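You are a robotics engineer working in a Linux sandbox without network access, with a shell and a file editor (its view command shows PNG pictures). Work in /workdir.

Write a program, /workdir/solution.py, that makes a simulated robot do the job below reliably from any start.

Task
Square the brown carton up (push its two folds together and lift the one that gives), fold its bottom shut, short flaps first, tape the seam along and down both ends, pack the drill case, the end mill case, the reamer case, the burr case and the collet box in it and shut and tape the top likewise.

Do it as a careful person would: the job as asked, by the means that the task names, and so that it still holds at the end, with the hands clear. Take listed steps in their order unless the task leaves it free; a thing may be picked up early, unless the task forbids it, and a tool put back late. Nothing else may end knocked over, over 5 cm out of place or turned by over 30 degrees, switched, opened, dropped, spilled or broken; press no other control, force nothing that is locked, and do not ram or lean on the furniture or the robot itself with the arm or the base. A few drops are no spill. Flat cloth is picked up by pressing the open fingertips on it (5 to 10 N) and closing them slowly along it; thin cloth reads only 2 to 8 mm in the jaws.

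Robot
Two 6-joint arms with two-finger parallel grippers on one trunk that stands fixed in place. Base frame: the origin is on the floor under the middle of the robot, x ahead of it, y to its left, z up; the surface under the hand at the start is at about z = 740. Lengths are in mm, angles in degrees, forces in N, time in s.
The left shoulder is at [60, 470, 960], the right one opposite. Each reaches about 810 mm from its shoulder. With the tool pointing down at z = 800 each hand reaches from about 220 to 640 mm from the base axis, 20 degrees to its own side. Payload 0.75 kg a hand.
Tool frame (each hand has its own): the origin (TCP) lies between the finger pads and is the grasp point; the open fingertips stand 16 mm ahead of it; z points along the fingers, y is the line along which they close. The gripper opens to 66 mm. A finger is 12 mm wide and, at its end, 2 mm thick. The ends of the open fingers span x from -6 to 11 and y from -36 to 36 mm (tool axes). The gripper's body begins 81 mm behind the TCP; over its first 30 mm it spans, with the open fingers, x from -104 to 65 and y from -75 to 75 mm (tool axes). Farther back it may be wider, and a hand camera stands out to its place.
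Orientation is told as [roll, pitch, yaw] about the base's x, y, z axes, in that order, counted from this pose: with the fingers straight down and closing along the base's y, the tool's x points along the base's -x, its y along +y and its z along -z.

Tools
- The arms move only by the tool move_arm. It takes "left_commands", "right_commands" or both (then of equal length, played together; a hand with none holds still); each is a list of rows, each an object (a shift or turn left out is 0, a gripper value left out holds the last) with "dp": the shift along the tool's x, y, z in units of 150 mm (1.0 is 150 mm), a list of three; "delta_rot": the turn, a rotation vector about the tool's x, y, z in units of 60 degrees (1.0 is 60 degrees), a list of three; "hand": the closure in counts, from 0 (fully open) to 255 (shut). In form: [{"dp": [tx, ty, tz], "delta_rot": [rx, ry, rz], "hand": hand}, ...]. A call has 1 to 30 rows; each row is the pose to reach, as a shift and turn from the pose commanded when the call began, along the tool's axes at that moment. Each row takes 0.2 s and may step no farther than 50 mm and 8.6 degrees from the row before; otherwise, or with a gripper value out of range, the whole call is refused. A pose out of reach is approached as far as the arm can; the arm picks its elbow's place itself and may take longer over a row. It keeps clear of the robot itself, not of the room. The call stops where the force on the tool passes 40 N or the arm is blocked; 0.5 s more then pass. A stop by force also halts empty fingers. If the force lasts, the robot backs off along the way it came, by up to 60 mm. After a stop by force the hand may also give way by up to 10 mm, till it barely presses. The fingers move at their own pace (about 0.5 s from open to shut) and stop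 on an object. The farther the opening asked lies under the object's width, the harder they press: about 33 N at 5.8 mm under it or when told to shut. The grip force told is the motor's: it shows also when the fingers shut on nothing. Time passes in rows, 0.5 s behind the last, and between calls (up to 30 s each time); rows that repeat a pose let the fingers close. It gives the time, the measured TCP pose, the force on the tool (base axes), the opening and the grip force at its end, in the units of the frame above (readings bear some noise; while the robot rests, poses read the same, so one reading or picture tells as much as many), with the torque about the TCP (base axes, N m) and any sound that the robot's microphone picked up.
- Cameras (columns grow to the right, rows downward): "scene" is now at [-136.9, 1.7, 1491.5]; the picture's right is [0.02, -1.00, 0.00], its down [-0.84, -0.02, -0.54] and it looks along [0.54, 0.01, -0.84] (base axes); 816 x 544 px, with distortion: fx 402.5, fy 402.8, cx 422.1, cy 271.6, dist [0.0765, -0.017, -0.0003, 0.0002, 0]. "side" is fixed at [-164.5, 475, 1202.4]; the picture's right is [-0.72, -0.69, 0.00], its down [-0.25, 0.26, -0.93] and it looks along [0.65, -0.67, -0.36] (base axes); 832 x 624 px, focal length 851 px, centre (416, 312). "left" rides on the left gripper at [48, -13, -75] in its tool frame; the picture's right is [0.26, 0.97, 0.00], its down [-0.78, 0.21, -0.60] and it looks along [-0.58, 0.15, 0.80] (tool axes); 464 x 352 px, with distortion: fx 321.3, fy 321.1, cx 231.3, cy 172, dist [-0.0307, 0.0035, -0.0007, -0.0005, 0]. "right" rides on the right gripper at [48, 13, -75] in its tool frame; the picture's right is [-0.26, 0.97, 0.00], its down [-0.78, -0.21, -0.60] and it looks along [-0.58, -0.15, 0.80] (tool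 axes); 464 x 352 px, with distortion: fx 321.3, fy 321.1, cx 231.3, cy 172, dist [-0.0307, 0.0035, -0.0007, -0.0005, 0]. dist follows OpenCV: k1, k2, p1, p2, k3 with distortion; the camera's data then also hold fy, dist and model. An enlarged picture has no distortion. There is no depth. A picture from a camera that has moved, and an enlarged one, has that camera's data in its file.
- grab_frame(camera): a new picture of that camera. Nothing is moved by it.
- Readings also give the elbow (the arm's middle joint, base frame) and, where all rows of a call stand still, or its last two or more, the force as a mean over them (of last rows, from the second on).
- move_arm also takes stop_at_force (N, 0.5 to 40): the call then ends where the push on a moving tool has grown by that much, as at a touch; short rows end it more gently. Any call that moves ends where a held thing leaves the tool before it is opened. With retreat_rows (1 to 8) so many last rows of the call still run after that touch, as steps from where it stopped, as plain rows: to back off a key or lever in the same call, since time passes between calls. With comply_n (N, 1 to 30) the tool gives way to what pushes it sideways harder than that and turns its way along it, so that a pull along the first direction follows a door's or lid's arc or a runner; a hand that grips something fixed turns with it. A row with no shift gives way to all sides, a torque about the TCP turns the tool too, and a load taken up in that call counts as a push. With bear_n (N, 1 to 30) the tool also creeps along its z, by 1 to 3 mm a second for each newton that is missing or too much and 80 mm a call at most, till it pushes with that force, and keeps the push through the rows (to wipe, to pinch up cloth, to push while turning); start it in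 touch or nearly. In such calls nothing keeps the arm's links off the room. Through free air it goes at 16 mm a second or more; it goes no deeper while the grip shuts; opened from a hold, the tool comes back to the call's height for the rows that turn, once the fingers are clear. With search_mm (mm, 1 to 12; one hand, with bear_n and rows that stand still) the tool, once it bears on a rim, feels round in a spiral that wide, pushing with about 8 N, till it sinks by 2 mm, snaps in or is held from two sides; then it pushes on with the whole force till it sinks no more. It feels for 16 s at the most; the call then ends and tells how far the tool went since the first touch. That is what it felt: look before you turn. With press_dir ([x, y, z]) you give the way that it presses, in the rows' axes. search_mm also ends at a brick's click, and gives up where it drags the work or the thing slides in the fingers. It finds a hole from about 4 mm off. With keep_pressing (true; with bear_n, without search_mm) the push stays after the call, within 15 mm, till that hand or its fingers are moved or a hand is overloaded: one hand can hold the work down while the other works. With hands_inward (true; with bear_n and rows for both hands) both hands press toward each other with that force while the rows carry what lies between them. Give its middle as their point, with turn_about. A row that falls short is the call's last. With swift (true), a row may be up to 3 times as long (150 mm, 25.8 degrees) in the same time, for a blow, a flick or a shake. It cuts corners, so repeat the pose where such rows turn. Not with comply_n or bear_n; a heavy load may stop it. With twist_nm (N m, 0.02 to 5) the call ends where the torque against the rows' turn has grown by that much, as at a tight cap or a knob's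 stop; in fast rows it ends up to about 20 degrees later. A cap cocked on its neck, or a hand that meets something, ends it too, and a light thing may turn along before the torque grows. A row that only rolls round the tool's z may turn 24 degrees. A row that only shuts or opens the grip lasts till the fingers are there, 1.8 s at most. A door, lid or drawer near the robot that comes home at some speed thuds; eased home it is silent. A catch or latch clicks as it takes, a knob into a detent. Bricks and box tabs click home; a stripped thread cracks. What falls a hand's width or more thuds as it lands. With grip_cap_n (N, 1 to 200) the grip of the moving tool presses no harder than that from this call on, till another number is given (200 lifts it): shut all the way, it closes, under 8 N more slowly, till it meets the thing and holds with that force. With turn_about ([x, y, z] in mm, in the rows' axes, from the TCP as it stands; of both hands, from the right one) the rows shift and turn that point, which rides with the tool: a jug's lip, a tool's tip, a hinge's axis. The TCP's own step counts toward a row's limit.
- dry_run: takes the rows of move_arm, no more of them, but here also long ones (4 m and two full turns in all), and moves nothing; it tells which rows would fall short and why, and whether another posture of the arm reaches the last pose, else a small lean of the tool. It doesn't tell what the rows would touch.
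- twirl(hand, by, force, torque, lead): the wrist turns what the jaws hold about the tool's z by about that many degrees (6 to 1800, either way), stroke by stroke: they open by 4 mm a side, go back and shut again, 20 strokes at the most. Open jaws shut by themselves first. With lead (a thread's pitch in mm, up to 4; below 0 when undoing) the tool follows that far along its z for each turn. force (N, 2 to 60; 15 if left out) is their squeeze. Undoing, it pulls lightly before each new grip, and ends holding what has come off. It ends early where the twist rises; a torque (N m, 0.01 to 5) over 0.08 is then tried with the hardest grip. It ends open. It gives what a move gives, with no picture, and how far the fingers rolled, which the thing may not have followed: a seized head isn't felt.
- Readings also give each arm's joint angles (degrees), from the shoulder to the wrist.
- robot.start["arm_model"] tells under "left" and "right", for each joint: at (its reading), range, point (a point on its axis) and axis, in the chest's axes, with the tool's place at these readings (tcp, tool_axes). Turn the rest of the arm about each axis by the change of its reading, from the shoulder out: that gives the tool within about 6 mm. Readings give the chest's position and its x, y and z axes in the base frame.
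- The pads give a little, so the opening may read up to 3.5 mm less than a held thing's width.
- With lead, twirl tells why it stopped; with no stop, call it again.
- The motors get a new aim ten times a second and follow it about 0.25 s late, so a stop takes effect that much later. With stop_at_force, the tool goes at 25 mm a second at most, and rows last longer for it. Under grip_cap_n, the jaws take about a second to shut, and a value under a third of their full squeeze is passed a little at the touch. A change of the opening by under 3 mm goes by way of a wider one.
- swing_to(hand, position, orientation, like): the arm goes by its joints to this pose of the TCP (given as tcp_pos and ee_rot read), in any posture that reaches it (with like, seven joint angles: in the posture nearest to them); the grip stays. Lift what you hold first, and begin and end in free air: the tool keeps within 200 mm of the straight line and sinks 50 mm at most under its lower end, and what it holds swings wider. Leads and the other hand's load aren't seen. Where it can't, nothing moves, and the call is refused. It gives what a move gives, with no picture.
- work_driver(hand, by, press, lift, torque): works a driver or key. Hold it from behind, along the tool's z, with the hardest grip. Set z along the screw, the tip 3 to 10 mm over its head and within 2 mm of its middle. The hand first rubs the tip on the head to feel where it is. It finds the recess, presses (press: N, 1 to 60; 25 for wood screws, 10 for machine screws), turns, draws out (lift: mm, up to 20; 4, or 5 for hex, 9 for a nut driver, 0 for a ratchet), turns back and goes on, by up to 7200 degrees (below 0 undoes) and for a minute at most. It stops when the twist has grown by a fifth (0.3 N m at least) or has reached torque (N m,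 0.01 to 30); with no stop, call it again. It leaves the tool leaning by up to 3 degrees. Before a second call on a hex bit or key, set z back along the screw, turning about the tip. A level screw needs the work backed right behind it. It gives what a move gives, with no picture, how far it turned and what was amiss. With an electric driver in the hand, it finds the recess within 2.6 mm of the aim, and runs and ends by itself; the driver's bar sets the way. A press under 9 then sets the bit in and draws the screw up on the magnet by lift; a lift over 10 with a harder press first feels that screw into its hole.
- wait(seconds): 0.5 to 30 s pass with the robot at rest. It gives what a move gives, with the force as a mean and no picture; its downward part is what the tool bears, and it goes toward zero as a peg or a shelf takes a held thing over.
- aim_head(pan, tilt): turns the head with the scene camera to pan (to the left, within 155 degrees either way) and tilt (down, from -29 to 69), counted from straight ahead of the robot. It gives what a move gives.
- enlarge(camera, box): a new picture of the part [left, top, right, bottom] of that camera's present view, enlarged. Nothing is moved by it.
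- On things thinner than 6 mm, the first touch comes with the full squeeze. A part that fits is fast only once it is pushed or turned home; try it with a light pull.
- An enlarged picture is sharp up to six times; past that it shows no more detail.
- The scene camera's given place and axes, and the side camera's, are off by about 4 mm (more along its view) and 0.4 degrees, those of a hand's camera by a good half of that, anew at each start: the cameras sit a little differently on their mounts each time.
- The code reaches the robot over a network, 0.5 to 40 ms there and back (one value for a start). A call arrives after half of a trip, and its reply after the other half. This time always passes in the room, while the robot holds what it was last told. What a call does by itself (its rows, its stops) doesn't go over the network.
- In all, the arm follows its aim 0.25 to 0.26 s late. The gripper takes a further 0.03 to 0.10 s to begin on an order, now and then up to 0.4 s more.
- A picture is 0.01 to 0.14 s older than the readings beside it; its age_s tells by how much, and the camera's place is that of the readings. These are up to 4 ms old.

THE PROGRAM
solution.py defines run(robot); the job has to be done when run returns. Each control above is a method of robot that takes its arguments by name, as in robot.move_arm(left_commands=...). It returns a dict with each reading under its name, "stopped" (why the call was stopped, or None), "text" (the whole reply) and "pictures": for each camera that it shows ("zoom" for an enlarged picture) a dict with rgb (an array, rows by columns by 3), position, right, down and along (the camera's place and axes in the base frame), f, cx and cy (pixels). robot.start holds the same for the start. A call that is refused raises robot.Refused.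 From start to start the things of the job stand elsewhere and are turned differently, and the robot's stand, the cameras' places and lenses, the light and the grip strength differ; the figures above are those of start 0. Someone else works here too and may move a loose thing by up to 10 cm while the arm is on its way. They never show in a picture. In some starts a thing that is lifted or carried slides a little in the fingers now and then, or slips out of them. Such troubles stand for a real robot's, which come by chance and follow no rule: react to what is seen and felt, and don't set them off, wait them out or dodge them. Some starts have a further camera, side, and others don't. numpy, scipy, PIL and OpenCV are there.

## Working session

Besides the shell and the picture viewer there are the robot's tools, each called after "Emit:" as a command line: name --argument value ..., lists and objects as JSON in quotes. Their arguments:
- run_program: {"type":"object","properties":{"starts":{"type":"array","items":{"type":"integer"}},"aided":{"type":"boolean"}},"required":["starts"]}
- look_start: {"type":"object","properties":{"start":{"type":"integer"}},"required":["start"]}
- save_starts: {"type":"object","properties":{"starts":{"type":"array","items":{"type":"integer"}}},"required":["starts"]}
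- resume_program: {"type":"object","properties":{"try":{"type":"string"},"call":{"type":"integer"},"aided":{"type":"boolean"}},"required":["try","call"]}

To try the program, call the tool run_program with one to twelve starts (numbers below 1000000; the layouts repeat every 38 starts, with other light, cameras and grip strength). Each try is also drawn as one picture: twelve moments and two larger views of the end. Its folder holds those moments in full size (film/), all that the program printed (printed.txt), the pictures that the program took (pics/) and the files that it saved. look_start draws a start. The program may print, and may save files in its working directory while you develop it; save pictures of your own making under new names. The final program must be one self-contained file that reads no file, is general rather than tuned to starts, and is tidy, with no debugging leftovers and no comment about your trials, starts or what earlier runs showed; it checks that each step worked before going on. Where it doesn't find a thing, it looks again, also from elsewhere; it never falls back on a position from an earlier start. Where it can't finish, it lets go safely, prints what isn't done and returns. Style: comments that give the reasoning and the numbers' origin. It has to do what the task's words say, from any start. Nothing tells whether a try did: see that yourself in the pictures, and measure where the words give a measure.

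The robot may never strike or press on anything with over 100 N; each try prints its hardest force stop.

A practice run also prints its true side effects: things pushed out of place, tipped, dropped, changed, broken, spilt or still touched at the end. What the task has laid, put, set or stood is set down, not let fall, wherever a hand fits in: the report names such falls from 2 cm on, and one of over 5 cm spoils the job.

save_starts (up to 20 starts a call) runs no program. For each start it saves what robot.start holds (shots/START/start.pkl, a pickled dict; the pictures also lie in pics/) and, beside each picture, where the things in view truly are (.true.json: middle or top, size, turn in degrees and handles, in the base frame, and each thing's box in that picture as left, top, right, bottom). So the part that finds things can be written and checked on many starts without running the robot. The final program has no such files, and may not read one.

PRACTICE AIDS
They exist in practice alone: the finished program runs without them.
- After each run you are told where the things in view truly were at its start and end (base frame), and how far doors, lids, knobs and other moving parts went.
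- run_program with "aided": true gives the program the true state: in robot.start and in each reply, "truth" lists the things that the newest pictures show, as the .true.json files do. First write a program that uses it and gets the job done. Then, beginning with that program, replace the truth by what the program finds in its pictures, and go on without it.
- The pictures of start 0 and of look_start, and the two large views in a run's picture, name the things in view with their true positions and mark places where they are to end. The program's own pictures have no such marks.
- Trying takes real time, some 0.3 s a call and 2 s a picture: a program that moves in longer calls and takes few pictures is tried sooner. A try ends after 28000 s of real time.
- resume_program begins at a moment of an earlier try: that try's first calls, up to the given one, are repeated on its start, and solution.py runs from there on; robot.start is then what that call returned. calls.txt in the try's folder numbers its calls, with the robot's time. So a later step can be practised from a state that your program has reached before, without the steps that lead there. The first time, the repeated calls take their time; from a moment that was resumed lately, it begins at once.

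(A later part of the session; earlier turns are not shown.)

```bash
cd /workdir && cat src/a_model.py src/b_arms.py
```

```text
"""Square, fold, tape, pack and seal the brown carton.

The carton is too light to stay put under one hand, so every fold is made by both hands pushing
against each other. The joints are soft, so each pose carries the push that is expected there, and
the command is set beyond the pose by as much as the joints will give. Things are found by fitting
the outline of a small model to their colour in the picture.

Lengths are in mm, angles in degrees and forces in N, in the base frame unless a comment says
otherwise. On the carton, `along` runs with the seam towards the left hand's end, and `across`
runs at right angles to it towards the long wall that is nearer the robot.
"""
from collections import namedtuple
from copy import copy
from functools import partial

import cv2
import numpy as np
from scipy.optimize import least_squares, minimize
from scipy.spatial.transform import Rotation


class Trouble(Exception):
    """A step did not work; the message tells what was seen or felt."""


# ---------------------------------------------------------------------------------------------
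# Geometry

X, Y, Z = np.eye(3)
NONE = np.zeros(3)
TABLE = 740.0                               # height of the table top
DOWN = np.diag([-1.0, 1.0, -1.0])           # the tool's axes at roll = pitch = yaw = 0

# A tool pose: TCP, axes, and the force (optionally also the torque, N m) that it is to exert.
Pose = namedtuple('Pose', 'p R push', defaults=[NONE])


def vec(*values):
    return np.array(values, float)


def unit(v):
    return v / np.linalg.norm(v)


def sin(degrees):
    return np.sin(np.radians(degrees))


def cos(degrees):
    return np.cos(np.radians(degrees))


def heading(degrees):
    return vec(cos(degrees), sin(degrees), 0)


def azimuth(v):
    return np.degrees(np.arctan2(v[1], v[0]))


def wrap(degrees, period=360):
    return (degrees + period / 2) % period - period / 2


def rot(axis, degrees):
    x, y, z = unit(axis)
    K = np.array([[0, -z, y], [z, 0, -x], [-y, x, 0]])
    return np.eye(3) + sin(degrees) * K + (1 - cos(degrees)) * K @ K


def turn_between(R0, R1):
    """The rotation vector, in degrees about the axes of R0, that leads to R1."""
    return Rotation.from_matrix(R0.T @ R1).as_rotvec(degrees=True)


def axes(z, y):
    """Tool axes with the fingers along z, closing as nearly along y as they can."""
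    z = unit(z)
    x = unit(np.cross(y, z))
    return np.column_stack([x, np.cross(z, x), z])


def leaning(way, lean, roll=0):
    """Fingers that point `lean` from straight down towards `way`. At roll 0 the jaws are level
    and the gripper's bulky side (its -x) is uppermost."""
    return axes(way * sin(lean) - Z * cos(lean), np.cross(Z, way)) @ rot(Z, roll)


TIP = vec(3, 0, 16)                         # the end of the shut fingers, in the tool's axes


def tip_at(point, R, push=NONE, side=0):
    """The pose that puts the fingertips' end at a point; with `side`, the end of the finger that
    stands so far along the tool's y."""
    return Pose(point - R @ (TIP + side * Y), R, push)


def tip_of(pose, side=0):
    return pose.p + pose.R @ (TIP + side * Y)


def shifted(pose, by):
    return Pose(pose.p + by, pose.R)


def between(a, b, step, turn):
    """How many rows a straight move takes."""
    return max(1, int(np.ceil(max(np.linalg.norm(b.p - a.p) / step,
                                  np.linalg.norm(turn_between(a.R, b.R)) / turn) - 1e-6)))


def blend(a, b, rows):
    """The poses of a straight move from a to b, without a itself."""
    turn = turn_between(a.R, b.R)
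    first, last = (np.r_[pose.push, NONE][:6] for pose in (a, b))
    return [Pose(a.p + k * (b.p - a.p),
                 a.R @ Rotation.from_rotvec(k * turn, degrees=True).as_matrix(),
                 first + k * (last - first)) for k in np.arange(1, rows + 1) / rows]


# ---------------------------------------------------------------------------------------------
# The arms' model. Lengths and ranges are those of robot.start['arm_model']; the right arm is the
# left one mirrored.

LEFT, RIGHT = HANDS = ('left', 'right')
MIRROR = {LEFT: -1, RIGHT: 1}
SHOULDER = {LEFT: vec(60, 470, 960), RIGHT: vec(60, -470, 960)}
UPPER_ARM, FOREARM, HAND_LENGTH = vec(60, 0, 300), 300.0, 200.0
RANGES = np.array([[-175, 175], [-104, 70], [2, 178], [-175, 175], [-105, 126], [-175, 175]])

# Joint stiffness (N m per radian) and the lag from friction (degrees), fitted to the difference
# between commanded and read joint angles.
STIFFNESS = vec(78, 265, 227, 45, 80, 20)
FRICTION_LAG = vec(0.12, 0.45, 0.38, 0.17, 0.1, 0.1)


def chain(hand, q):
    """The tool's pose at joint angles q, and the Jacobian (m and radians)."""
    s = MIRROR[hand]
    waist = rot(Z, s * q[0])
    fore = waist @ rot(Y, q[1] + q[2])
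    rolled = fore @ rot(Z, s * q[3])
    R = rolled @ rot(Y, q[4]) @ rot(Z, s * q[5])
    elbow = SHOULDER[hand] + waist @ rot(Y, q[1]) @ UPPER_ARM
    wrist = elbow + FOREARM * fore[:, 2]
    p = wrist + HAND_LENGTH * R[:, 2]
    spin = np.array([s * Z, waist[:, 1], waist[:, 1], s * fore[:, 2], rolled[:, 1], s * R[:, 2]])
    lever = (p - np.array([SHOULDER[hand], SHOULDER[hand], elbow, wrist, wrist, wrist])) / 1000
    return Pose(p, R), np.hstack([np.cross(spin, lever), spin]).T


def postures(hand, pose):
    """Joint angles for a pose with the wrist bent down and with it bent up, and the reach that
    is left over (mm)."""
    s = MIRROR[hand]
    wrist = pose.p - HAND_LENGTH * pose.R[:, 2] - SHOULDER[hand]
    upper, distance = np.linalg.norm(UPPER_ARM), np.linalg.norm(wrist)
    crook = np.degrees(np.arctan2(UPPER_ARM[0], UPPER_ARM[2]))
    bend = np.arccos(np.clip((distance ** 2 - upper ** 2 - FOREARM ** 2) / (2 * upper * FOREARM),
                             -1, 1))
    lift = (np.arctan2(np.hypot(*wrist[:2]), wrist[2])
            - np.arctan2(FOREARM * np.sin(bend), upper + FOREARM * np.cos(bend)))
    arm = [s * azimuth(wrist), np.degrees(lift) - crook, np.degrees(bend) + crook]
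    M = (rot(Z, s * arm[0]) @ rot(Y, arm[1] + arm[2])).T @ pose.R
    pitch = np.degrees(np.arccos(np.clip(M[2, 2], -1, 1)))
    first, last = s * azimuth(M[:, 2]), s * azimuth([-M[2, 0], M[2, 1]])
    return ([vec(*arm, first, pitch, last), vec(*arm, wrap(first + 180), -pitch, wrap(last + 180))],
            upper + FOREARM - distance)


def nearest_posture(hand, pose, q):
    """The joint angles for a pose that lie nearest q, and their margin to the arm's limits."""
    both, spare = postures(hand, pose)
    best = min(both, key=lambda option: np.abs(option - q).sum())
    return best, min(spare, (best - RANGES[:, 0]).min(), (RANGES[:, 1] - best).min())


def margin(hand, poses, q):
    """The least margin (mm or degrees) along straight moves through poses, beginning at q. A
    joint that would have to jump, as near the wrist's singularity, counts against it."""
    least = nearest_posture(hand, poses[0], q)[1]
    for a, b in zip(poses, poses[1:]):
        for pose in blend(a, b, between(a, b, 25, 5)):
            following, spare = nearest_posture(hand, pose, q)
            least, q = min(least, spare, 30 - np.abs(following - q).max()), following
    return least


def droop(q, J):
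    """How far the joints sink under the arm's own weight (degrees), fitted like STIFFNESS."""
    fore = sin(q[1] + q[2])
    return vec(0, 0.15 + 1.05 * sin(q[1] + 11.3) + 0.45 * fore - J[2, 4], 0.8 * fore - 0.35,
               -3.5 * J[2, 3], -J[2, 4], 0)


def lattice(xs, ys, zs, pitch=14):
    sides = [np.linspace(a, b, int(abs(b - a) / pitch) + 2) for a, b in (xs, ys, zs)]
    return np.stack(np.meshgrid(*sides), -1).reshape(-1, 3)


def finger_points(opening, length=70):
    """Corners of the fingers' cross-sections in the tool's axes: 10 mm by 2 mm at the end, and
    growing at 18 degrees on the edges and 21 degrees on the backs."""
    return np.array([TIP + (i * (5 + 0.32 * back), j * (opening / 2 + 2 + 0.38 * back), -back)
                     for back in range(0, length + 1, 10) for i in (-1, 0, 1) for j in (-1, 1)])


# The rest of the gripper in the tool's axes: finger rail, camera, mount and wrist.
BODY = np.vstack([lattice((-30, 30), (-75, 75), (-75, -100)),
                  lattice((40, 65), (-26, 26), (-70, -90)),
                  lattice((-40, -110), (-22, 22), (-100, -150)),
                  lattice((-28, 28), (-28, 28), (-100, -225), 30)])

# An obstacle: middle, axes and half sizes.
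Box = namedtuple('Box', 'middle axes half')
PLATE = Box(vec(-20, 0, 783), np.eye(3), vec(200, 700, 50))     # the deck that bears the arms


def clearance(points, boxes):
    """The least distance from points to boxes, up to 60 mm; below 0 inside one."""
    least, middle = 60.0, points.mean(0)
    radius = np.linalg.norm(points - middle, axis=1).max()
    for box in boxes:
        if np.max(np.abs((middle - box.middle) @ box.axes) - box.half) - radius < least:
            out = np.abs((points - box.middle) @ box.axes) - box.half
            least = min(least, (np.linalg.norm(np.maximum(out, 0), axis=1)
                                + np.minimum(out.max(1), 0)).min())
    return least


# ---------------------------------------------------------------------------------------------
# Moving

# Waist, shoulder and elbow at rest: the wrist is 500 mm over the table and out at the side, so
# the hand may turn any way there, and it hides none of the work from the head's camera.
REST = {LEFT: vec(18, -15, 100, 0, 85, 0), RIGHT: vec(-10, -15, 100, 0, 85, 0)}


def by_hand(pairs):
    """Pairs of (left pose, right pose) as each hand's path."""
    return dict(zip(HANDS, zip(*pairs)))


class Arm:
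    """What has been asked of one arm, and how to ask so that it gets there."""

    def __init__(self, hand):
        self.hand = hand
        self.zero = np.zeros(6)             # true joint angles less the read ones
        self.load = (0.0, NONE)             # weight in the hand, and its middle in the tool's axes

    def restart(self, q):
        """Take the place where the arm is as its goal: at the beginning, and after a stop."""
        self.goal, self.q = chain(self.hand, q)[0], q
        self.bias, self.drag = np.zeros(6), np.zeros(6)
        self.sent, self.guessed = self.command(self.q, NONE), True

    def command(self, q, push):
        """The pose to command so that the soft joints come to rest at q, exerting `push`."""
        self.drag = np.clip(self.drag + (q - self.q) / 0.15, -1, 1)
        self.q = q
        pose, J = chain(self.hand, q)
        weight, middle = self.load
        wrench = np.r_[push, NONE][:6] + np.r_[weight * Z, np.cross(pose.R @ middle / 1000, weight * Z)]
        give = np.degrees(J.T @ wrench / STIFFNESS)
        aim = q - self.zero - droop(q, J) + FRICTION_LAG * self.drag + self.bias + give
        return chain(self.hand, aim)[0]


class Motion:
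    """Moves of one or both hands. Arguments named `paths`, `poses` or `jaws` map hands to theirs."""

    def __init__(self, robot):
        self.robot, self.reading, self.heard = robot, robot.start, ''
        self.arms = {hand: Arm(hand) for hand in HANDS}
        self.restart()

    def call(self, name, **arguments):
        try:
            reply = getattr(self.robot, name)(**arguments)
        except self.robot.Refused as refusal:
            raise Trouble(f'{name} was refused: {refusal}') from None
        if 'left_tcp_pos' in reply:
            self.reading = reply
        self.heard += ''.join(line for line in reply['text'].splitlines() if 'heard' in line)
        return reply

    def act(self, name, **arguments):
        """A call that moves."""
        try:
            reply = self.call(name, **arguments)
            if reply['stopped'] or 'out of reach' in reply['text']:
                raise Trouble(reply['stopped'] or 'a pose was out of reach')
        except Trouble:
            self.restart()
            raise

    def restart(self):
        for hand, arm in self.arms.items():
            arm.restart(self.joints(hand))

    def joints(self, hand):
        """The true joint angles. The third of the seven readings is a dummy."""
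        return np.delete(self.reading[hand + '_joint angles'], 2) + self.arms[hand].zero

    def pose(self, hand):
        return chain(hand, self.joints(hand))[0]

    def set_zero(self, hand, zero):
        arm = self.arms[hand]
        arm.q, arm.zero = arm.q + zero - arm.zero, zero
        arm.goal = chain(hand, arm.q)[0]

    def opening(self, hand):
        return self.reading[hand + '_gripper_width']

    def goal(self, hand):
        return self.arms[hand].goal

    def lag(self, hand):
        return self.goal(hand).p - self.pose(hand).p

    def send(self, rows, jaws=None, **options):
        """Play rows of (joint angles, push), at most 30 a call and less than half a turn."""
        commands = {hand: [] for hand in rows}
        last = [self.arms[hand].sent for hand in rows]
        for row in zip(*rows.values()):
            poses = [self.arms[hand].command(*wish) for hand, wish in zip(rows, row)]
            count = max(between(a, b, 49, 8.5) for a, b in zip(last, poses))    # a row's limits
            for hand, a, b in zip(rows, last, poses):
                commands[hand] += blend(a, b, count)
            last = poses
        while any(commands.values()):
            count = 0
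            for row in zip(*(commands[hand][:30] for hand in rows)):
                if count and any(np.linalg.norm(turn_between(self.arms[hand].sent.R, pose.R)) > 160
                                 for hand, pose in zip(rows, row)):
                    break
                count += 1
            arguments = {}
            for hand in rows:
                origin = self.arms[hand].sent
                grip = {'hand': round(255 * (1 - min(jaws[hand], 66) / 66))} if hand in (jaws or ()) else {}
                arguments[hand + '_commands'] = [
                    {'dp': (origin.R.T @ (pose.p - origin.p) / 150).tolist(),
                     'delta_rot': (turn_between(origin.R, pose.R) / 60).tolist(), **grip}
                    for pose in commands[hand][:count]]
            self.act('move_arm', **arguments, **options)
            for hand in rows:
                self.arms[hand].sent, commands[hand] = commands[hand][count - 1], commands[hand][count:]

    def follow(self, paths, step=30, turn=6, jaws=None, **options):
        """Move in straight lines through lists of poses, at `step` mm and `turn` degrees a row.
        A push changes by 1.5 N a row at most, since it stands for a shift of some millimetres."""
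        rows = {hand: [] for hand in paths}
        last = {hand: self.goal(hand) for hand in paths}
        q = {hand: self.arms[hand].q for hand in paths}
        for poses in zip(*paths.values()):
            count = max(max(between(last[hand], pose, step, turn),
                            int(np.linalg.norm(pose.push[:3] - last[hand].push[:3]) / 1.5) + 1)
                        for hand, pose in zip(paths, poses))
            for hand, pose in zip(paths, poses):
                for row in blend(last[hand], pose, count):
                    following, spare = nearest_posture(hand, row, q[hand])
                    if spare < 0 or np.abs(following - q[hand]).max() > 40:
                        raise Trouble(f'the {hand} hand cannot reach {np.round(row.p)}')
                    q[hand] = following
                    rows[hand].append((following, row.push))
                last[hand] = pose
        for hand in paths:
            self.arms[hand].goal = last[hand]
        self.send(rows, jaws, **options)

    def move(self, hand, *poses, jaw=None, **options):
        self.follow({hand: poses}, jaws=None if jaw is None else {hand: jaw}, **options)

    def both(self, *pairs, **options):
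        self.follow(by_hand(pairs), **options)

    def grip(self, jaws, **options):
        self.follow({hand: [self.goal(hand)] * 2 for hand in jaws}, jaws=jaws, **options)

    def pinch(self, jaws, force):
        """Set the jaws on card, which springs in them; the robot may take that for a loss and stop."""
        for _ in range(3):
            try:
                return self.grip(jaws, grip_cap_n=force)
            except Trouble as trouble:
                if 'left the tool' not in str(trouble):
                    raise

    def bend(self, poses, angles, pushes):
        """Take both hands through the pairs poses(angle, pushes) against a resistance that is not
        known. A hand that trails lacks as much push as its joints have given, and gets most of it."""
        for angle in angles:
            for _ in range(3):
                pair = poses(angle, pushes)
                self.both(pair, step=8)
                trails, gives = [], []
                for hand, pose in zip(HANDS, pair):
                    lever = unit(pose.push) @ chain(hand, self.arms[hand].q)[1][:3]
                    trails.append(self.lag(hand) @ unit(pose.push))
                    gives.append(1000 * np.sum(lever ** 2 / STIFFNESS))
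                pushes = np.clip(pushes + 0.7 * np.divide(trails, np.maximum(gives, 1.5)), 1, 18)
                if max(trails) < 6:
                    break
        return pushes

    def trim(self, *hands):
        """In free air: take what the joints now miss their goal by into all later commands."""
        for hand in hands:
            arm = self.arms[hand]
            arm.bias = arm.bias + arm.q - self.joints(hand)

    def glide(self, routes, jaws=None):
        """Move by the joints through lists of joint angles; the hand that is done first waits."""
        rows = {}
        for hand, route in routes.items():
            q, rows[hand] = self.arms[hand].q, []
            for target in route:
                poses = [chain(hand, q + k * (target - q))[0] for k in np.linspace(0, 1, 9)]
                count = max(int(np.abs(target - q).max() / 8) + 1,
                            *(between(a, b, 40 / 8, 7.5 / 8) for a, b in zip(poses, poses[1:])))
                rows[hand] += [(angles, NONE) for angles in np.linspace(q, target, count + 1)[1:]]
                q = target
        count = max(map(len, rows.values()))
        for hand, row in rows.items():
            row += row[-1:] * (count - len(row))
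            self.arms[hand].goal = chain(hand, row[-1][0])[0]
        self.send(rows, jaws)
        for hand in routes:
            if np.abs(self.joints(hand) - self.arms[hand].q).max() > 25:
                self.restart()
                raise Trouble(f'the {hand} arm took another posture than the one asked for')

    def folded(self, hand):
        """The arm drawn back and up in its own plane."""
        q = self.arms[hand].q
        return np.r_[q[0], REST[hand][1:3], q[3:]]

    def rest(self, *hands, jaws=None):
        """Draw the arms back to their rest, leaving the wrists as they are."""
        self.glide({hand: [self.folded(hand), np.r_[REST[hand][:3], self.arms[hand].q[3:]]]
                    for hand in hands}, jaws)

    def swing(self, hand, q):
        """swing_to takes the wrist through its singularity. It also names a pose outright, whereas
        rows count from the last command, which after a stop is only guessed."""
        arm = self.arms[hand]
        arm.bias, arm.guessed = np.zeros(6), False
        arm.goal, arm.sent = chain(hand, q)[0], arm.command(q, NONE)
        turn = Rotation.from_matrix(arm.sent.R @ DOWN.T).as_euler('xyz', degrees=True)
        self.act('swing_to', hand=hand, position=arm.sent.p.tolist(), orientation=turn.tolist(),
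                 like=np.insert(q, 2, 0).tolist())

    def travel(self, targets, jaws=None):
        """Go to joint angles by way of the rest, where the wrist has room to turn."""
        def resting(hand, bend):
            q = self.arms[hand].q
            return np.r_[REST[hand][:3], q[3], bend, q[5]]

        bends = {hand: self.arms[hand].q[4] for hand in targets}
        routes = {hand: [self.folded(hand), resting(hand, np.copysign(max(abs(bend), 30), bend))]
                  for hand, bend in bends.items()}
        swings = [hand for hand in targets if bends[hand] * targets[hand][4] < 0 or self.arms[hand].guessed]
        if swings:
            self.glide({hand: [route[0], resting(hand, np.copysign(30, bends[hand]))]
                        for hand, route in routes.items()}, jaws)
            for hand in swings:
                self.swing(hand, resting(hand, np.copysign(30, targets[hand][4])))
            routes = {hand: [] for hand in targets}
        for hand, target in targets.items():
            arm = REST[hand][:3]
            routes[hand] += [np.r_[arm, target[3:]], np.r_[target[0], arm[1:], target[3:]], target]
        self.glide(routes, jaws)

    def begin(self, paths, jaws=None):
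        """Travel to the first poses of paths, in the postures that can follow them best."""
        targets = {}
        for hand, poses in paths.items():
            options = [(margin(hand, poses, q), q) for q in postures(hand, poses[0])[0]]
            spare, targets[hand] = max(options, key=lambda option: min(option[0], 12) + (option[1][4] > 0))
            if spare < 0:
                raise Trouble(f'the {hand} hand cannot work at {np.round(poses[-1].p)}')
        self.travel(targets, jaws)
        self.trim(*paths)

    def settle(self, *hands):
        """In free air: take up what the joints miss their goal by."""
        self.trim(*hands)
        self.follow({hand: [self.goal(hand)] for hand in hands})

    def lift(self, hand, by, **options):
        self.move(hand, shifted(self.goal(hand), by), **options)

    def back_out(self, hand):
        """From wherever a hand is: back along its fingers and up, as far as it reaches."""
        pose = self.goal(hand)
        back = shifted(pose, -20 * pose.R[:, 2])
        rise = max(0, TABLE + 210 - tip_of(back)[2])
        for share in (1, 0.6, 0.3):
            path = [Pose(pose.p, pose.R), *lifting(hand, back, max(45, share * rise))]
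            if margin(hand, path, self.arms[hand].q) > 0 and postures(hand, path[-1])[1] > 25:
                self.move(hand, *path, step=15)
                break
        self.rest(hand)
```

```bash
cd /workdir && cat src/c_vision.py
```

```text
# ---------------------------------------------------------------------------------------------
# Seeing

# A tint is the logarithms of red over green and of green over blue, less the table top's; shade
# hardly changes it. For each colour: its tint's direction, how far that may be off (halfway to
# the next colour), and the least strength. Orange and card differ in strength alone.
COLOURS = {'red': (5, 22, 0.38), 'orange': (52, 15, 0.46), 'card': (54, 22, 0.17),
           'yellow': (80, 13, 0.5), 'green': (144, 40, 0.27), 'blue': (238, 40, 0.29)}


def ramp(values, low, high):
    return np.clip((values - low) / (high - low), 0, 1)


def block(middle, size):
    corners = np.array([[x, y, z] for x in (-1, 1) for y in (-1, 1) for z in (-1, 1)])
    return vec(*middle) + corners * vec(*size) / 2


def drum(middle, radius, height):
    return np.array([vec(*middle) + radius * heading(angle) + z * Z
                     for angle in range(0, 360, 15) for z in (-height / 2, height / 2)])


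def disc(width):
    return cv2.getStructuringElement(cv2.MORPH_ELLIPSE, (2 * int(width / 2) + 1,) * 2)


def placed(points, place, z=TABLE):
    """Points of a thing that stands at place = (x, y, yaw)."""
    return points @ rot(Z, place[2]).T + vec(place[0], place[1], z)


def maximise(score, guess, steps, rounds=2):
    """Nelder and Mead's search, begun anew with shorter steps since it may stall on a ridge."""
    for scale in 0.5 ** np.arange(rounds):
        simplex = np.vstack([guess, guess + scale * np.diag(steps)])
        guess = minimize(lambda x: -score(x), guess, method='Nelder-Mead',
                         options={'initial_simplex': simplex, 'xatol': 0.15, 'fatol': np.inf,
                                  'maxfev': 90 * len(guess)}).x
    return guess


class View:
    """An enlarged picture, which has no distortion, with its camera and its colours."""

    def __init__(self, picture, white=None):
        self.position = picture['position']
        self.frame = np.column_stack([picture[name] for name in ('right', 'down', 'along')])
        self.f, self.centre = picture['f'], vec(picture['cx'], picture['cy'])
        image = cv2.GaussianBlur(picture['rgb'].astype(np.float32), (0, 0), 0.7) + 4
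        tint, level = -np.diff(np.log(image), axis=2), image.max(2)
        self.white = self.table_colour(tint, level) if white is None else white
        tint -= self.white[:2]
        self.strength, self.hue = cv2.cartToPolar(tint[..., 0], tint[..., 1], angleInDegrees=True)
        self.level = level / np.float32(self.white[2])
        self.shape = level.shape

    @staticmethod
    def table_colour(tint, level):
        """The commonest of the bright and nearly grey colours."""
        tint, level, white = tint[::3, ::3], level[::3, ::3], vec(0.02, 0.1)
        for radius in (0.2, 0.1, 0.06):
            near = ((np.linalg.norm(tint - white, axis=2) < radius)
                    & (level > 0.6 * np.percentile(level, 95)))
            if near.sum() < 50:
                raise Trouble('the table is not in view')
            white = np.median(tint[near], axis=0)
        return np.r_[white, np.median(level[near])]

    def remounted(self, error):
        """The same picture from a camera shifted and turned by `error`, in its own axes."""
        view = copy(self)
        view.position = self.position + self.frame @ error[:3]
        view.frame = self.frame @ Rotation.from_rotvec(error[3:], degrees=True).as_matrix()
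        return view

    def pixels(self, points):
        local = (np.atleast_2d(points) - self.position) @ self.frame
        return self.centre + self.f * local[:, :2] / np.maximum(local[:, 2:], 10)

    def point(self, pixel, z):
        """Where the ray through a pixel meets the height z."""
        ray = self.frame @ np.r_[(pixel - self.centre) / self.f, 1]
        return self.position + ray * (z - self.position[2]) / ray[2]

    def scale(self, point):
        """Pixels for each mm at a point."""
        return self.f / ((point - self.position) @ self.frame[:, 2])

    def taken_over(self, other, mask):
        """A mask of the table in another view, redrawn for this one."""
        square = block((450, 0, TABLE), (200, 200, 0))[::2]
        warp = cv2.getPerspectiveTransform(np.float32(other.pixels(square)), np.float32(self.pixels(square)))
        return cv2.warpPerspective(mask, warp, self.shape[::-1], flags=cv2.INTER_NEAREST)

    def coloured(self, *names, fade=1):
        """From 0 to 1: how surely each pixel has one of the colours, or `fade` of its strength."""
        best = 0
        for hue, off, least in (COLOURS[name] for name in names):
            best = np.maximum(best, ramp(self.strength / fade, 0.7 * least, 1.3 * least)
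                              * ramp(np.abs(wrap(self.hue - hue)), off + 4, off - 4))
        return best * ramp(self.level, 0.08, 0.16)

    def dark(self):
        """From 0 to 1: the robot's own grey, which is under half as bright as the table."""
        return ramp(self.level, 0.55, 0.4) * ramp(self.strength, 0.3, 0.2)

    def evidence(self, *names, fade=1):
        """1 for the colours, -1 for others, and 0 where the robot may hide something."""
        match = self.coloured(*names, fade=fade)
        return (match - (1 - match) * (1 - self.dark())).astype(np.float32)

    def outline(self, *solids):
        """A mask of the convex solids, each given by its corners."""
        mask = np.zeros(self.shape, np.uint8)
        for corners in solids:
            hull = cv2.convexHull(np.int32(np.clip(self.pixels(corners), -4000, 4000) * 16))
            cv2.fillConvexPoly(mask, hull, 1, shift=4)
        return mask

    def total(self, evidence, *solids):
        """The evidence within the solids' outline, and the outline's area."""
        mask = self.outline(*solids)
        area = cv2.countNonZero(mask)
        return cv2.mean(evidence, mask)[0] * area, max(area, 1)

    def blobs(self, mask, z, least):
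        """The middles of a mask's patches of over `least` mm2, taken to lie at the height z."""
        _, _, stats, middles = cv2.connectedComponentsWithStats(np.uint8(mask))
        points = [self.point(middle, z) for middle in middles[1:]]
        return [point for point, area in zip(points, stats[1:, 4])
                if area > least * self.scale(point) ** 2 and 150 < point[0] < 800]


# The cases in the order of packing: colour, and length, width and height. A white label covers
# four fifths of each lid's length and width.
CASES = {'drill case': ('blue', vec(110, 45, 22)), 'end mill case': ('orange', vec(105, 40, 24)),
         'reamer case': ('green', vec(120, 26, 26)), 'burr case': ('red', vec(85, 36, 20)),
         'collet box': ('yellow', vec(45, 45, 48))}


def case_solids(name, roll):
    """A case that lies rolled about its length by 0, 90 or 180 degrees: its body, a little more
    than that, its upper face and its label."""
    size, turn = CASES[name][1], rot(X, roll)
    extent = np.abs(turn @ size)
    middle = extent * Z / 2
    return (block(middle, extent), block(middle, extent + 12), block(2 * middle, extent * (1, 1, 0)),
            middle + block(size * Z / 2, size * (0.8, 0.75, 0)) @ turn.T)


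def find_case(view, name, near, rolls=(0,), apart=()):
    """The place and roll of a case on the table, apart from some solids, or None. The label and
    its rim tell it from the drawings on the leaflet, which have the same colours."""
    colour, size = CASES[name]
    evidence, hidden = view.evidence(colour), view.dark() > 0.5
    evidence[(view.outline(*apart) > 0) & (evidence > 0)] = 0
    tinted = (view.strength > 0.15) & (np.abs(wrap(view.hue - COLOURS[colour][0])) < 30)
    solids = {roll: case_solids(name, roll) for roll in rolls}

    def label_shows(place, roll):
        return rot(Z, place[2]) @ rot(X, roll) @ Z @ (view.position - vec(*place[:2], TABLE)) > 50

    def score(place, roll):
        body, _, _, label = (placed(solid, place) for solid in solids[roll])
        return view.total(evidence, body)[0] - 1.5 * label_shows(place, roll) * view.total(evidence, label)[0]

    def quality(place, roll):
        body, halo, top, label = (view.outline(placed(solid, place)) > 0 for solid in solids[roll])
        if top.sum() < 0.4 * np.ptp(solids[roll][2], axis=0)[:2].prod() * view.scale(vec(*place[:2], TABLE)) ** 2:
            return -1
        label &= label_shows(place, roll)
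        rim = (body if roll else top) & ~label & ~hidden
        return min(np.sum(tinted[rim] if roll == 0 else evidence[rim] > 0) / (rim.sum() + 20) - 0.2,
                   1 - np.sum(view.strength[label] > 0.2) / (label.sum() + 20),
                   np.mean(evidence[halo & ~body] < 0.5) - 0.3)

    def fit(roll):
        def best_turn(middle):
            return max((vec(*middle[:2], yaw) for yaw in range(0, 360 if roll == 90 else 180, 10)), key=rate)

        rate, judge = partial(score, roll=roll), partial(quality, roll=roll)
        return max((maximise(rate, best_turn(maximise(rate, guess, vec(6, 6, 6), 1)), vec(4, 4, 5))
                    for guess in sorted(map(best_turn, middles), key=judge)[-3:]), key=judge), roll

    patches = cv2.morphologyEx(np.uint8(evidence > 0), cv2.MORPH_CLOSE, np.ones((5, 5)))
    middles = view.blobs(patches, TABLE + 0.7 * size[2], 300) + [near]
    found = [option for option in map(fit, rolls) if quality(*option) > 0.4]
    return np.append(*max(found, key=lambda option: score(*option))) if found else None


# The tape gun lies on its side. Its frame has its origin 29 mm over the table, x from the handle
# to the roller and z up. Handle, tape roll and hub, with their colours:
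GUN_HEIGHT = TABLE + 29
GUN_PARTS = [(block((-91, -17.5, 0), (122, 20, 34)), ('blue',)),
             (drum((41.5, 7, 0), 55, 50), ('orange', 'blue')),
             (drum((41.5, 7, 25), 37, 1), ('blue',))]


def find_gun(view):
    evidence = [view.evidence(*colours) for _, colours in GUN_PARTS]

    def totals(place):
        return np.array([view.total(part, placed(solid, place, GUN_HEIGHT))
                         for part, (solid, _) in zip(evidence, GUN_PARTS)])

    guesses = [vec(*(hub - rot(Z, yaw) @ vec(41.5, 7, 0))[:2], yaw)
               for hub in view.blobs(evidence[2] > 0, GUN_HEIGHT + 25, 1200)
               for yaw in range(-180, 180, 10)]
    if not guesses:
        return None
    place = maximise(lambda x: totals(x)[:, 0].sum(),
                     max(guesses, key=lambda x: totals(x)[:, 0].sum()), vec(5, 5, 4))
    found, areas = totals(place).T
    return place if (found / areas).min() > 0.4 else None


def find_grip(view, pose, grip):
    """Where the tool at a pose holds the gun, in the gun's frame, or None. The flat jaws leave
    the handle free to slide and lean between them. The hanging gun is seen at a grazing angle,
    where sheen halves its colours."""
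    evidence = [view.evidence(*colours, fade=0.5) for _, colours in GUN_PARTS]

    def slid(by):
        return Pose(grip.p + vec(by[0], 0, by[1]), rot(Y, by[2]) @ grip.R)

    def totals(held):
        return np.array([view.total(part, pose.p + (solid - held.p) @ held.R @ pose.R.T)
                         for part, (solid, _) in zip(evidence, GUN_PARTS)])

    def score(by):
        return totals(slid(by))[:, 0].sum()

    guess = max((vec(x, 0, lean) for x in range(-20, 21, 10) for lean in range(-20, 21, 4)), key=score)
    held = slid(maximise(score, guess, vec(6, 4, 3)))
    return held if np.divide(*totals(held)[1]) > 0.3 else None


# The carton's walls, between their creases, and its flaps.
LONG, SHORT, DEPTH = 200.0, 150.0, 96.0
LONG_FLAP, SHORT_FLAP = 75.0, 70.0
FLAPS = (SHORT_FLAP, SHORT_FLAP, LONG_FLAP, LONG_FLAP)
SHEET = block((0, 0, 5), (LONG + SHORT, DEPTH + 2 * LONG_FLAP, 6))      # all of it, lying flat


def find_flat(view):
    """The middle of the flat carton, and the heading from its left fold to its right one when
    its print is upright. The slots between the flaps lie 25 mm to the left of the middle."""
    evidence = view.evidence('card')
    slots = [block((-25, side * 85, 10), (14, 50, 0)) for side in (-1, 1)]

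    def score(place):
        return view.total(evidence, placed(SHEET, place))[0]

    def slot_depth(place):
        width = int(15 * view.scale(vec(*place[:2], TABLE)))
        lines = cv2.morphologyEx(view.level, cv2.MORPH_BLACKHAT, np.ones((width, width)))
        return view.total(lines, *(placed(slot, place) for slot in slots))[0]

    guesses = [vec(*middle[:2], yaw) for middle in view.blobs(evidence > 0, TABLE + 8, 25000)
               for yaw in range(0, 180, 10)]
    if not guesses:
        return None
    place = maximise(score, max(guesses, key=score), vec(10, 10, 5))
    whole = cv2.contourArea(cv2.convexHull(np.float32(view.pixels(placed(SHEET, place)))))
    if score(place) < 0.65 * whole:
        return None
    place = max(place, place + vec(0, 0, 180), key=slot_depth)
    return vec(*place[:2], wrap(place[2]))


class Carton(namedtuple('Carton', 'x y yaw skew height flaps')):
    """The standing carton: its middle, the heading of `along`, how far the short walls are off
    square, the rim's height, and the upper flaps' angles inward from upright. These are in the
    order of `sides`: the short ones of the left and the right hand, the near and the far one."""

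    @property
    def rim(self):
        return vec(self.x, self.y, self.height)

    @property
    def along(self):
        return heading(self.yaw)

    @property
    def across(self):
        return heading(self.yaw + 90)

    @property
    def sides(self):
        """For each wall: the middle of its top edge, half of that edge, and the way inward."""
        long, short = (LONG / 2 + 2) * self.along, (SHORT / 2 + 2) * heading(self.yaw + 90 + self.skew)
        ends = [(self.rim + k * long, short, -k * heading(self.yaw + self.skew)) for k in (1, -1)]
        return ends + [(self.rim + k * short, long, -k * self.across) for k in (1, -1)]

    def solids(self):
        middle, half, _ = self.sides[0]
        corners = [self.rim + 1.02 * (i * (middle - self.rim) + j * half) for i in (-1, 1) for j in (-1, 1)]
        body = np.vstack([corners, np.array(corners) + (TABLE - self.height) * Z])
        return [body] + [
            np.array([hinge + 0.98 * i * half + j * length * (Z * cos(angle) + inward * sin(angle))
                      for i in (-1, 1) for j in (0, 1)])
            for (hinge, half, inward), angle, length in zip(self.sides, self.flaps, FLAPS)]

    def panels(self):
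        """The four walls and their flaps, each as a corner and the two edges that leave it."""
        return np.array([(hinge - half, 2 * half, way)
                         for (hinge, half, inward), angle, length in zip(self.sides, self.flaps, FLAPS)
                         for way in ((TABLE - self.height) * Z, length * (Z * cos(angle) + inward * sin(angle)))])

    def edges(self):
        """Ten pieces of each panel's edges: their middles, and their lengths as vectors."""
        corner, a, b = self.panels().transpose(1, 0, 2)[:, :, None]
        shares = np.linspace(0.08, 0.92, 10)[:, None]
        lines = ((corner, a), (corner + b, a), (corner, b), (corner + a, b))
        return (np.hstack([start + shares * way for start, way in lines]).reshape(-1, 3),
                np.hstack([way / 10 + 0 * shares for _, way in lines]).reshape(-1, 3))

    def hides(self, points, eye):
        rays = (eye - points) / np.linalg.norm(eye - points, axis=1)[:, None]
        hidden = np.zeros(len(points), bool)
        for corner, a, b in self.panels():
            distances = (corner - points) @ np.cross(a, b) / (rays @ np.cross(a, b))
            hits = (points + distances[:, None] * rays - corner) @ np.column_stack([a / (a @ a), b / (b @ b)])
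            hidden |= (distances > 6) & (np.abs(hits - 0.5).max(1) < 0.52)
        return hidden


def fit_carton(view, evidence, solids, guess, steps, span=100):
    """The values (x, y, yaw, skew) whose solids cover the card best, or None. The search begins
    on a grid, since the carton may have been moved by 10 cm."""
    def score(values):
        return view.total(evidence, *solids(values))[0]

    shifts = range(-span, span + 1, 25)
    grid = [guess + (x, y, yaw, 0) for x in shifts for y in shifts for yaw in (-25, 0, 25)]
    values = maximise(score, max(grid, key=score), steps)
    inside = evidence[view.outline(*solids(values)) > 0]
    seen = inside.size > 0 and np.mean(inside > 0.5) > 0.35 and np.mean(inside < -0.5) < 0.12
    return values if seen else None


def find_flat_again(view, evidence, guess):
    values = fit_carton(view, evidence, lambda x: [placed(SHEET, x)], np.r_[guess, 0], vec(10, 10, 5, 1))
    return None if values is None else values[:3]


def lying_middle(values):
    """The middle of the squared carton that still lies on a long wall; its short walls lean
    by `skew` towards its heading."""
    return vec(*values[:2], TABLE + 2 + (SHORT / 2 + 2) * cos(values[3]))


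def find_lying(view, evidence, guess):
    def solids(values):
        wall = (SHORT / 2 + 3.5) * (Z * cos(values[3]) + X * sin(values[3]))
        corners = [i * (LONG / 2 + 3.5) * X + j * wall + k * (DEPTH / 2 + LONG_FLAP) * Y
                   for i in (-1, 1) for j in (-1, 1) for k in (-1, 1)]
        return [placed(np.array(corners), values, lying_middle(values)[2])]

    return fit_carton(view, evidence, solids, guess, vec(10, 10, 6, 10))


def fit_edges(view, evidence, carton):
    """Draw the carton's edges onto the picture's, first coarsely. The outline alone cannot tell
    a carton that stands nearer from one whose flaps are spread wider."""
    scale, free = view.scale(carton.rim), np.less(carton.flaps, 80)

    def changed(values):
        flaps = vec(*carton.flaps)
        flaps[free] = values[4:]
        return Carton(*values[:4], carton.height, tuple(flaps))

    def score(values):
        middles, pieces = (part[seen] for part in changed(values).edges())
        pixels = view.pixels(middles)
        runs = view.pixels(middles + pieces) - pixels
        lengths = np.linalg.norm(runs, axis=1) + 1e-6
        steps = cv2.remap(slopes, np.float32(pixels)[None], None, cv2.INTER_LINEAR)[0]
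        contrast = np.abs(steps[:, 0] * runs[:, 1] - steps[:, 1] * runs[:, 0]) / lengths
        # A clear edge counts as much as a strip of card 4 mm wide.
        return 4 * scale * np.tanh(contrast / 0.3) @ lengths + view.total(evidence, *changed(values).solids())[0]

    values = np.r_[carton[:4], vec(*carton.flaps)[free]]
    seen = ~carton.hides(carton.edges()[0], view.position)
    for blur in (3.5 * scale, 1.5 * scale):
        slopes = np.dstack(np.gradient(cv2.GaussianBlur(np.log(view.level), (0, 0), blur))[::-1])
        slopes = np.float32(2.5 * blur * slopes * (1 - cv2.dilate(view.dark(), disc(4 * blur)))[..., None])
        values = maximise(score, values, np.r_[4, 4, 2, 2, [6] * free.sum()], 1)
    return changed(values)


def find_standing(view, evidence, guess):
    """Walls and flaps are fitted in turn. A flap whose outline lies within the rest gives no
    evidence, and keeps the angle of the guess. What card encloses may be the cases in it."""
    _, patches, stats, _ = cv2.connectedComponentsWithStats(np.uint8(evidence < 0))
    enclosed = stats[patches, 4] < 12000 * view.scale(guess.rim) ** 2
    enclosed &= ~np.isin(patches, np.r_[patches[0], patches[-1], patches[:, 0], patches[:, -1]])
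    evidence = np.where(enclosed & (evidence < 0), np.float32(0), evidence)

    def walls(carton, span):
        values = fit_carton(view, evidence, lambda x: Carton(*x, *carton[4:]).solids(),
                            vec(*carton[:4]), vec(8, 8, 5, 6), span)
        return None if values is None else Carton(*values, *carton[4:])

    def with_flap(carton, side, angle):
        return carton._replace(flaps=carton.flaps[:side] + (angle,) + carton.flaps[side + 1:])

    carton, doubt = walls(guess, 100) or guess, 3 * view.scale(guess.rim) ** 2      # mm2 a degree
    for _ in range(3):
        before = carton.flaps
        for side in range(4):
            carton = max((with_flap(carton, side, angle) for angle in range(-110, 111, 5)),
                         key=lambda option: view.total(evidence, *option.solids())[0]
                         - doubt * abs(option.flaps[side] - guess.flaps[side]))
        found = walls(carton, 25)
        if found is None or np.abs(np.subtract(carton.flaps, before)).max() <= 10:
            break
        carton = found
    return found and fit_edges(view, evidence, found)


def shows_inside(view, carton, name):
    """Whether a case's colour shows in the carton's mouth. Shade deepens the card's tint, so the
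    colour has to be strong. The thinnest case shows 500 mm2 of it."""
    mouth = placed(block(NONE, (LONG, SHORT, 0)), carton, carton.height)
    colour = np.float32(view.coloured(CASES[name][0], fade=1.55))
    return view.total(colour, mouth)[0] > 120 * view.scale(carton.rim) ** 2


def shows_tape(view, carton):
    """Whether tape shows all along the seam and down the end that faces the camera. Its tint is
    stronger than the card's beside it by 0.4, or else, in the end's shade, it is a fifth lighter.
    Bare card differs by 0.04 at most."""
    def looks(point, way):
        patch = np.array([point + 11 * i * carton.across + 3 * j * way for i in (-1, 1) for j in (-1, 1)])
        return vec(*(np.divide(*view.total(values, patch)) for values in (view.strength, np.log(view.level))))

    spots = [(carton.rim + along * carton.along + 2 * Z, carton.along) for along in range(-90, 91, 10)]
    spots += [(carton.rim + (LONG / 2 + 4) * carton.along - down * Z, Z) for down in (12, 22, 32)]
    return all(max((looks(point, way) - looks(point + side * carton.across, way)).max() for side in (-50, 50)) > 0.09
               for point, way in spots)


def find_tips(view, pose, empty):
    """The pixels where the ends of the open fingers are seen, by their side in the tool's y.
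    Each makes a dark wedge, once the opening in its frame is filled, with lighter all round.
    What was as dark in the view `empty`, taken with the arms at rest, is no finger."""
    sides, scale = (-34, 34), view.scale(pose.p)
    ends = view.pixels([tip_of(pose, side) for side in sides])
    near, pattern = np.zeros(view.shape, np.uint8), np.zeros(view.shape, np.float32)
    for side, end in zip(sides, ends):
        cv2.circle(near, np.int32(end).tolist(), int(26 * scale), 1, -1)
        finger = finger_points(66)
        finger = finger[finger[:, 1] * side > 0]
        inner = finger * (1, 0, 1) + (side - np.sign(side)) * Y
        pattern += view.outline(pose.p + np.vstack([finger, inner]) @ pose.R.T)
    pattern = np.float32(near * (1.5 * np.minimum(pattern, 1) - 0.5))
    murky = cv2.dilate(view.taken_over(empty, np.uint8((empty.level < 0.65) & (empty.strength < 0.4))),
                       disc(4 * scale))
    dark = np.uint8((view.level < 0.55) & (view.strength < 0.3) & (murky == 0))
    dark = cv2.morphologyEx(dark, cv2.MORPH_OPEN, disc(1.2 * scale))
    reach = int(35 * scale)                 # the fingers have been seen up to 25 mm off
    filled = np.pad(np.float32(cv2.morphologyEx(dark, cv2.MORPH_CLOSE, disc(14 * scale))), reach)
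    _, best, _, corner = cv2.minMaxLoc(cv2.matchTemplate(filled, pattern, cv2.TM_CCORR))
    if best < 0.4 * pattern[pattern > 0].sum() + 1:
        return {}
    _, patches, stats, _ = cv2.connectedComponentsWithStats(dark)
    pixels, found = np.argwhere((dark > 0) & (stats[patches, 4] > 60 * scale ** 2))[:, ::-1], {}
    for side, end in zip(sides, ends):
        close = pixels[np.linalg.norm(pixels - (end + corner - reach), axis=1) < 16 * scale]
        ahead = close @ unit(end - view.pixels(tip_of(pose, side) - pose.R[:, 2])[0])
        if len(close):
            tip = close[ahead > ahead.max() - 3 * scale].mean(0)
            if cv2.getRectSubPix(murky * 255, (int(8 * scale),) * 2, tip).mean() < 10:
                found[side] = tip
    return found


class TableMap:
    """Where the table is clear, in cells of 5 mm: the smooth, pale patch round the things of the
    job, and the places that these take up. It ends at the table's edges and at the dark lines
    under the leaflet and the parcels."""
    CELL, CORNER, SHAPE = 5.0, vec(200, -800), (120, 270)

    def __init__(self, view, things):
        shade = cv2.GaussianBlur(np.log(view.level), (0, 0), 1.2)
        slope = np.hypot(*np.gradient(shade)) * view.scale(vec(450, 0, TABLE))     # for each mm
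        clear = np.uint8((slope < 0.012) & (view.strength < 0.1) & (view.level > 0.6))
        taken = cv2.dilate(view.outline(*things), np.ones((15, 15)))
        cells = np.dstack([*np.indices(self.SHAPE) * self.CELL, np.full(self.SHAPE, TABLE)])
        pixels = np.float32(view.pixels(cells.reshape(-1, 3) + np.r_[self.CORNER, 0]))
        clear, taken = (cv2.remap(mask, pixels.reshape(*self.SHAPE, 2), None, cv2.INTER_NEAREST)
                        for mask in (cv2.erode(clear, np.ones((3, 3))), taken))
        _, patches = cv2.connectedComponents(cv2.morphologyEx(clear, cv2.MORPH_OPEN, np.ones((4, 4))))
        around = np.bincount(patches[:70][cv2.dilate(taken, np.ones((9, 9)))[:70] > 0])
        table = np.isin(patches, np.flatnonzero(around[1:] > 20) + 1) | (taken > 0)
        self.table = cv2.morphologyEx(np.uint8(table), cv2.MORPH_CLOSE, np.ones((3, 3)))

    def cells(self, points):
        cells = np.int32(np.round((points[:, :2] - self.CORNER) / self.CELL))
        return tuple(np.clip(cells, 0, np.subtract(self.SHAPE, 1)).T)

    def room(self, passing):
        """For each cell, the distance to the end of the clear table or to what passes over it."""
        busy = np.zeros_like(self.table)
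        busy[self.cells(passing)] = 1
        free = self.table & ~cv2.morphologyEx(busy, cv2.MORPH_CLOSE, np.ones((9, 9)))
        return self.CELL * cv2.distanceTransform(free, cv2.DIST_L2, 5)

    def behind(self):
        """Boxes for whatever stands behind the clear table: a parcel (95 mm high), or the
        leaflet (265 mm), which leans back."""
        boxes, table = [], cv2.morphologyEx(self.table, cv2.MORPH_CLOSE, np.ones((9, 1)))    # shadows
        for first in range(0, self.SHAPE[1], 6):
            depths = [68 + np.argmin(column[68:]) for column in table[:, first:first + 6].T
                      if column[:68].sum() > 40]
            if depths:
                x, y = self.CORNER + self.CELL * vec(np.median(depths), first + 2.5)
                boxes += [Box(vec(max(x, 560) + 200 + back, y, TABLE), np.eye(3), vec(200, 15, height))
                          for back, height in ((0, 95), (45, 265))]
        return boxes
```

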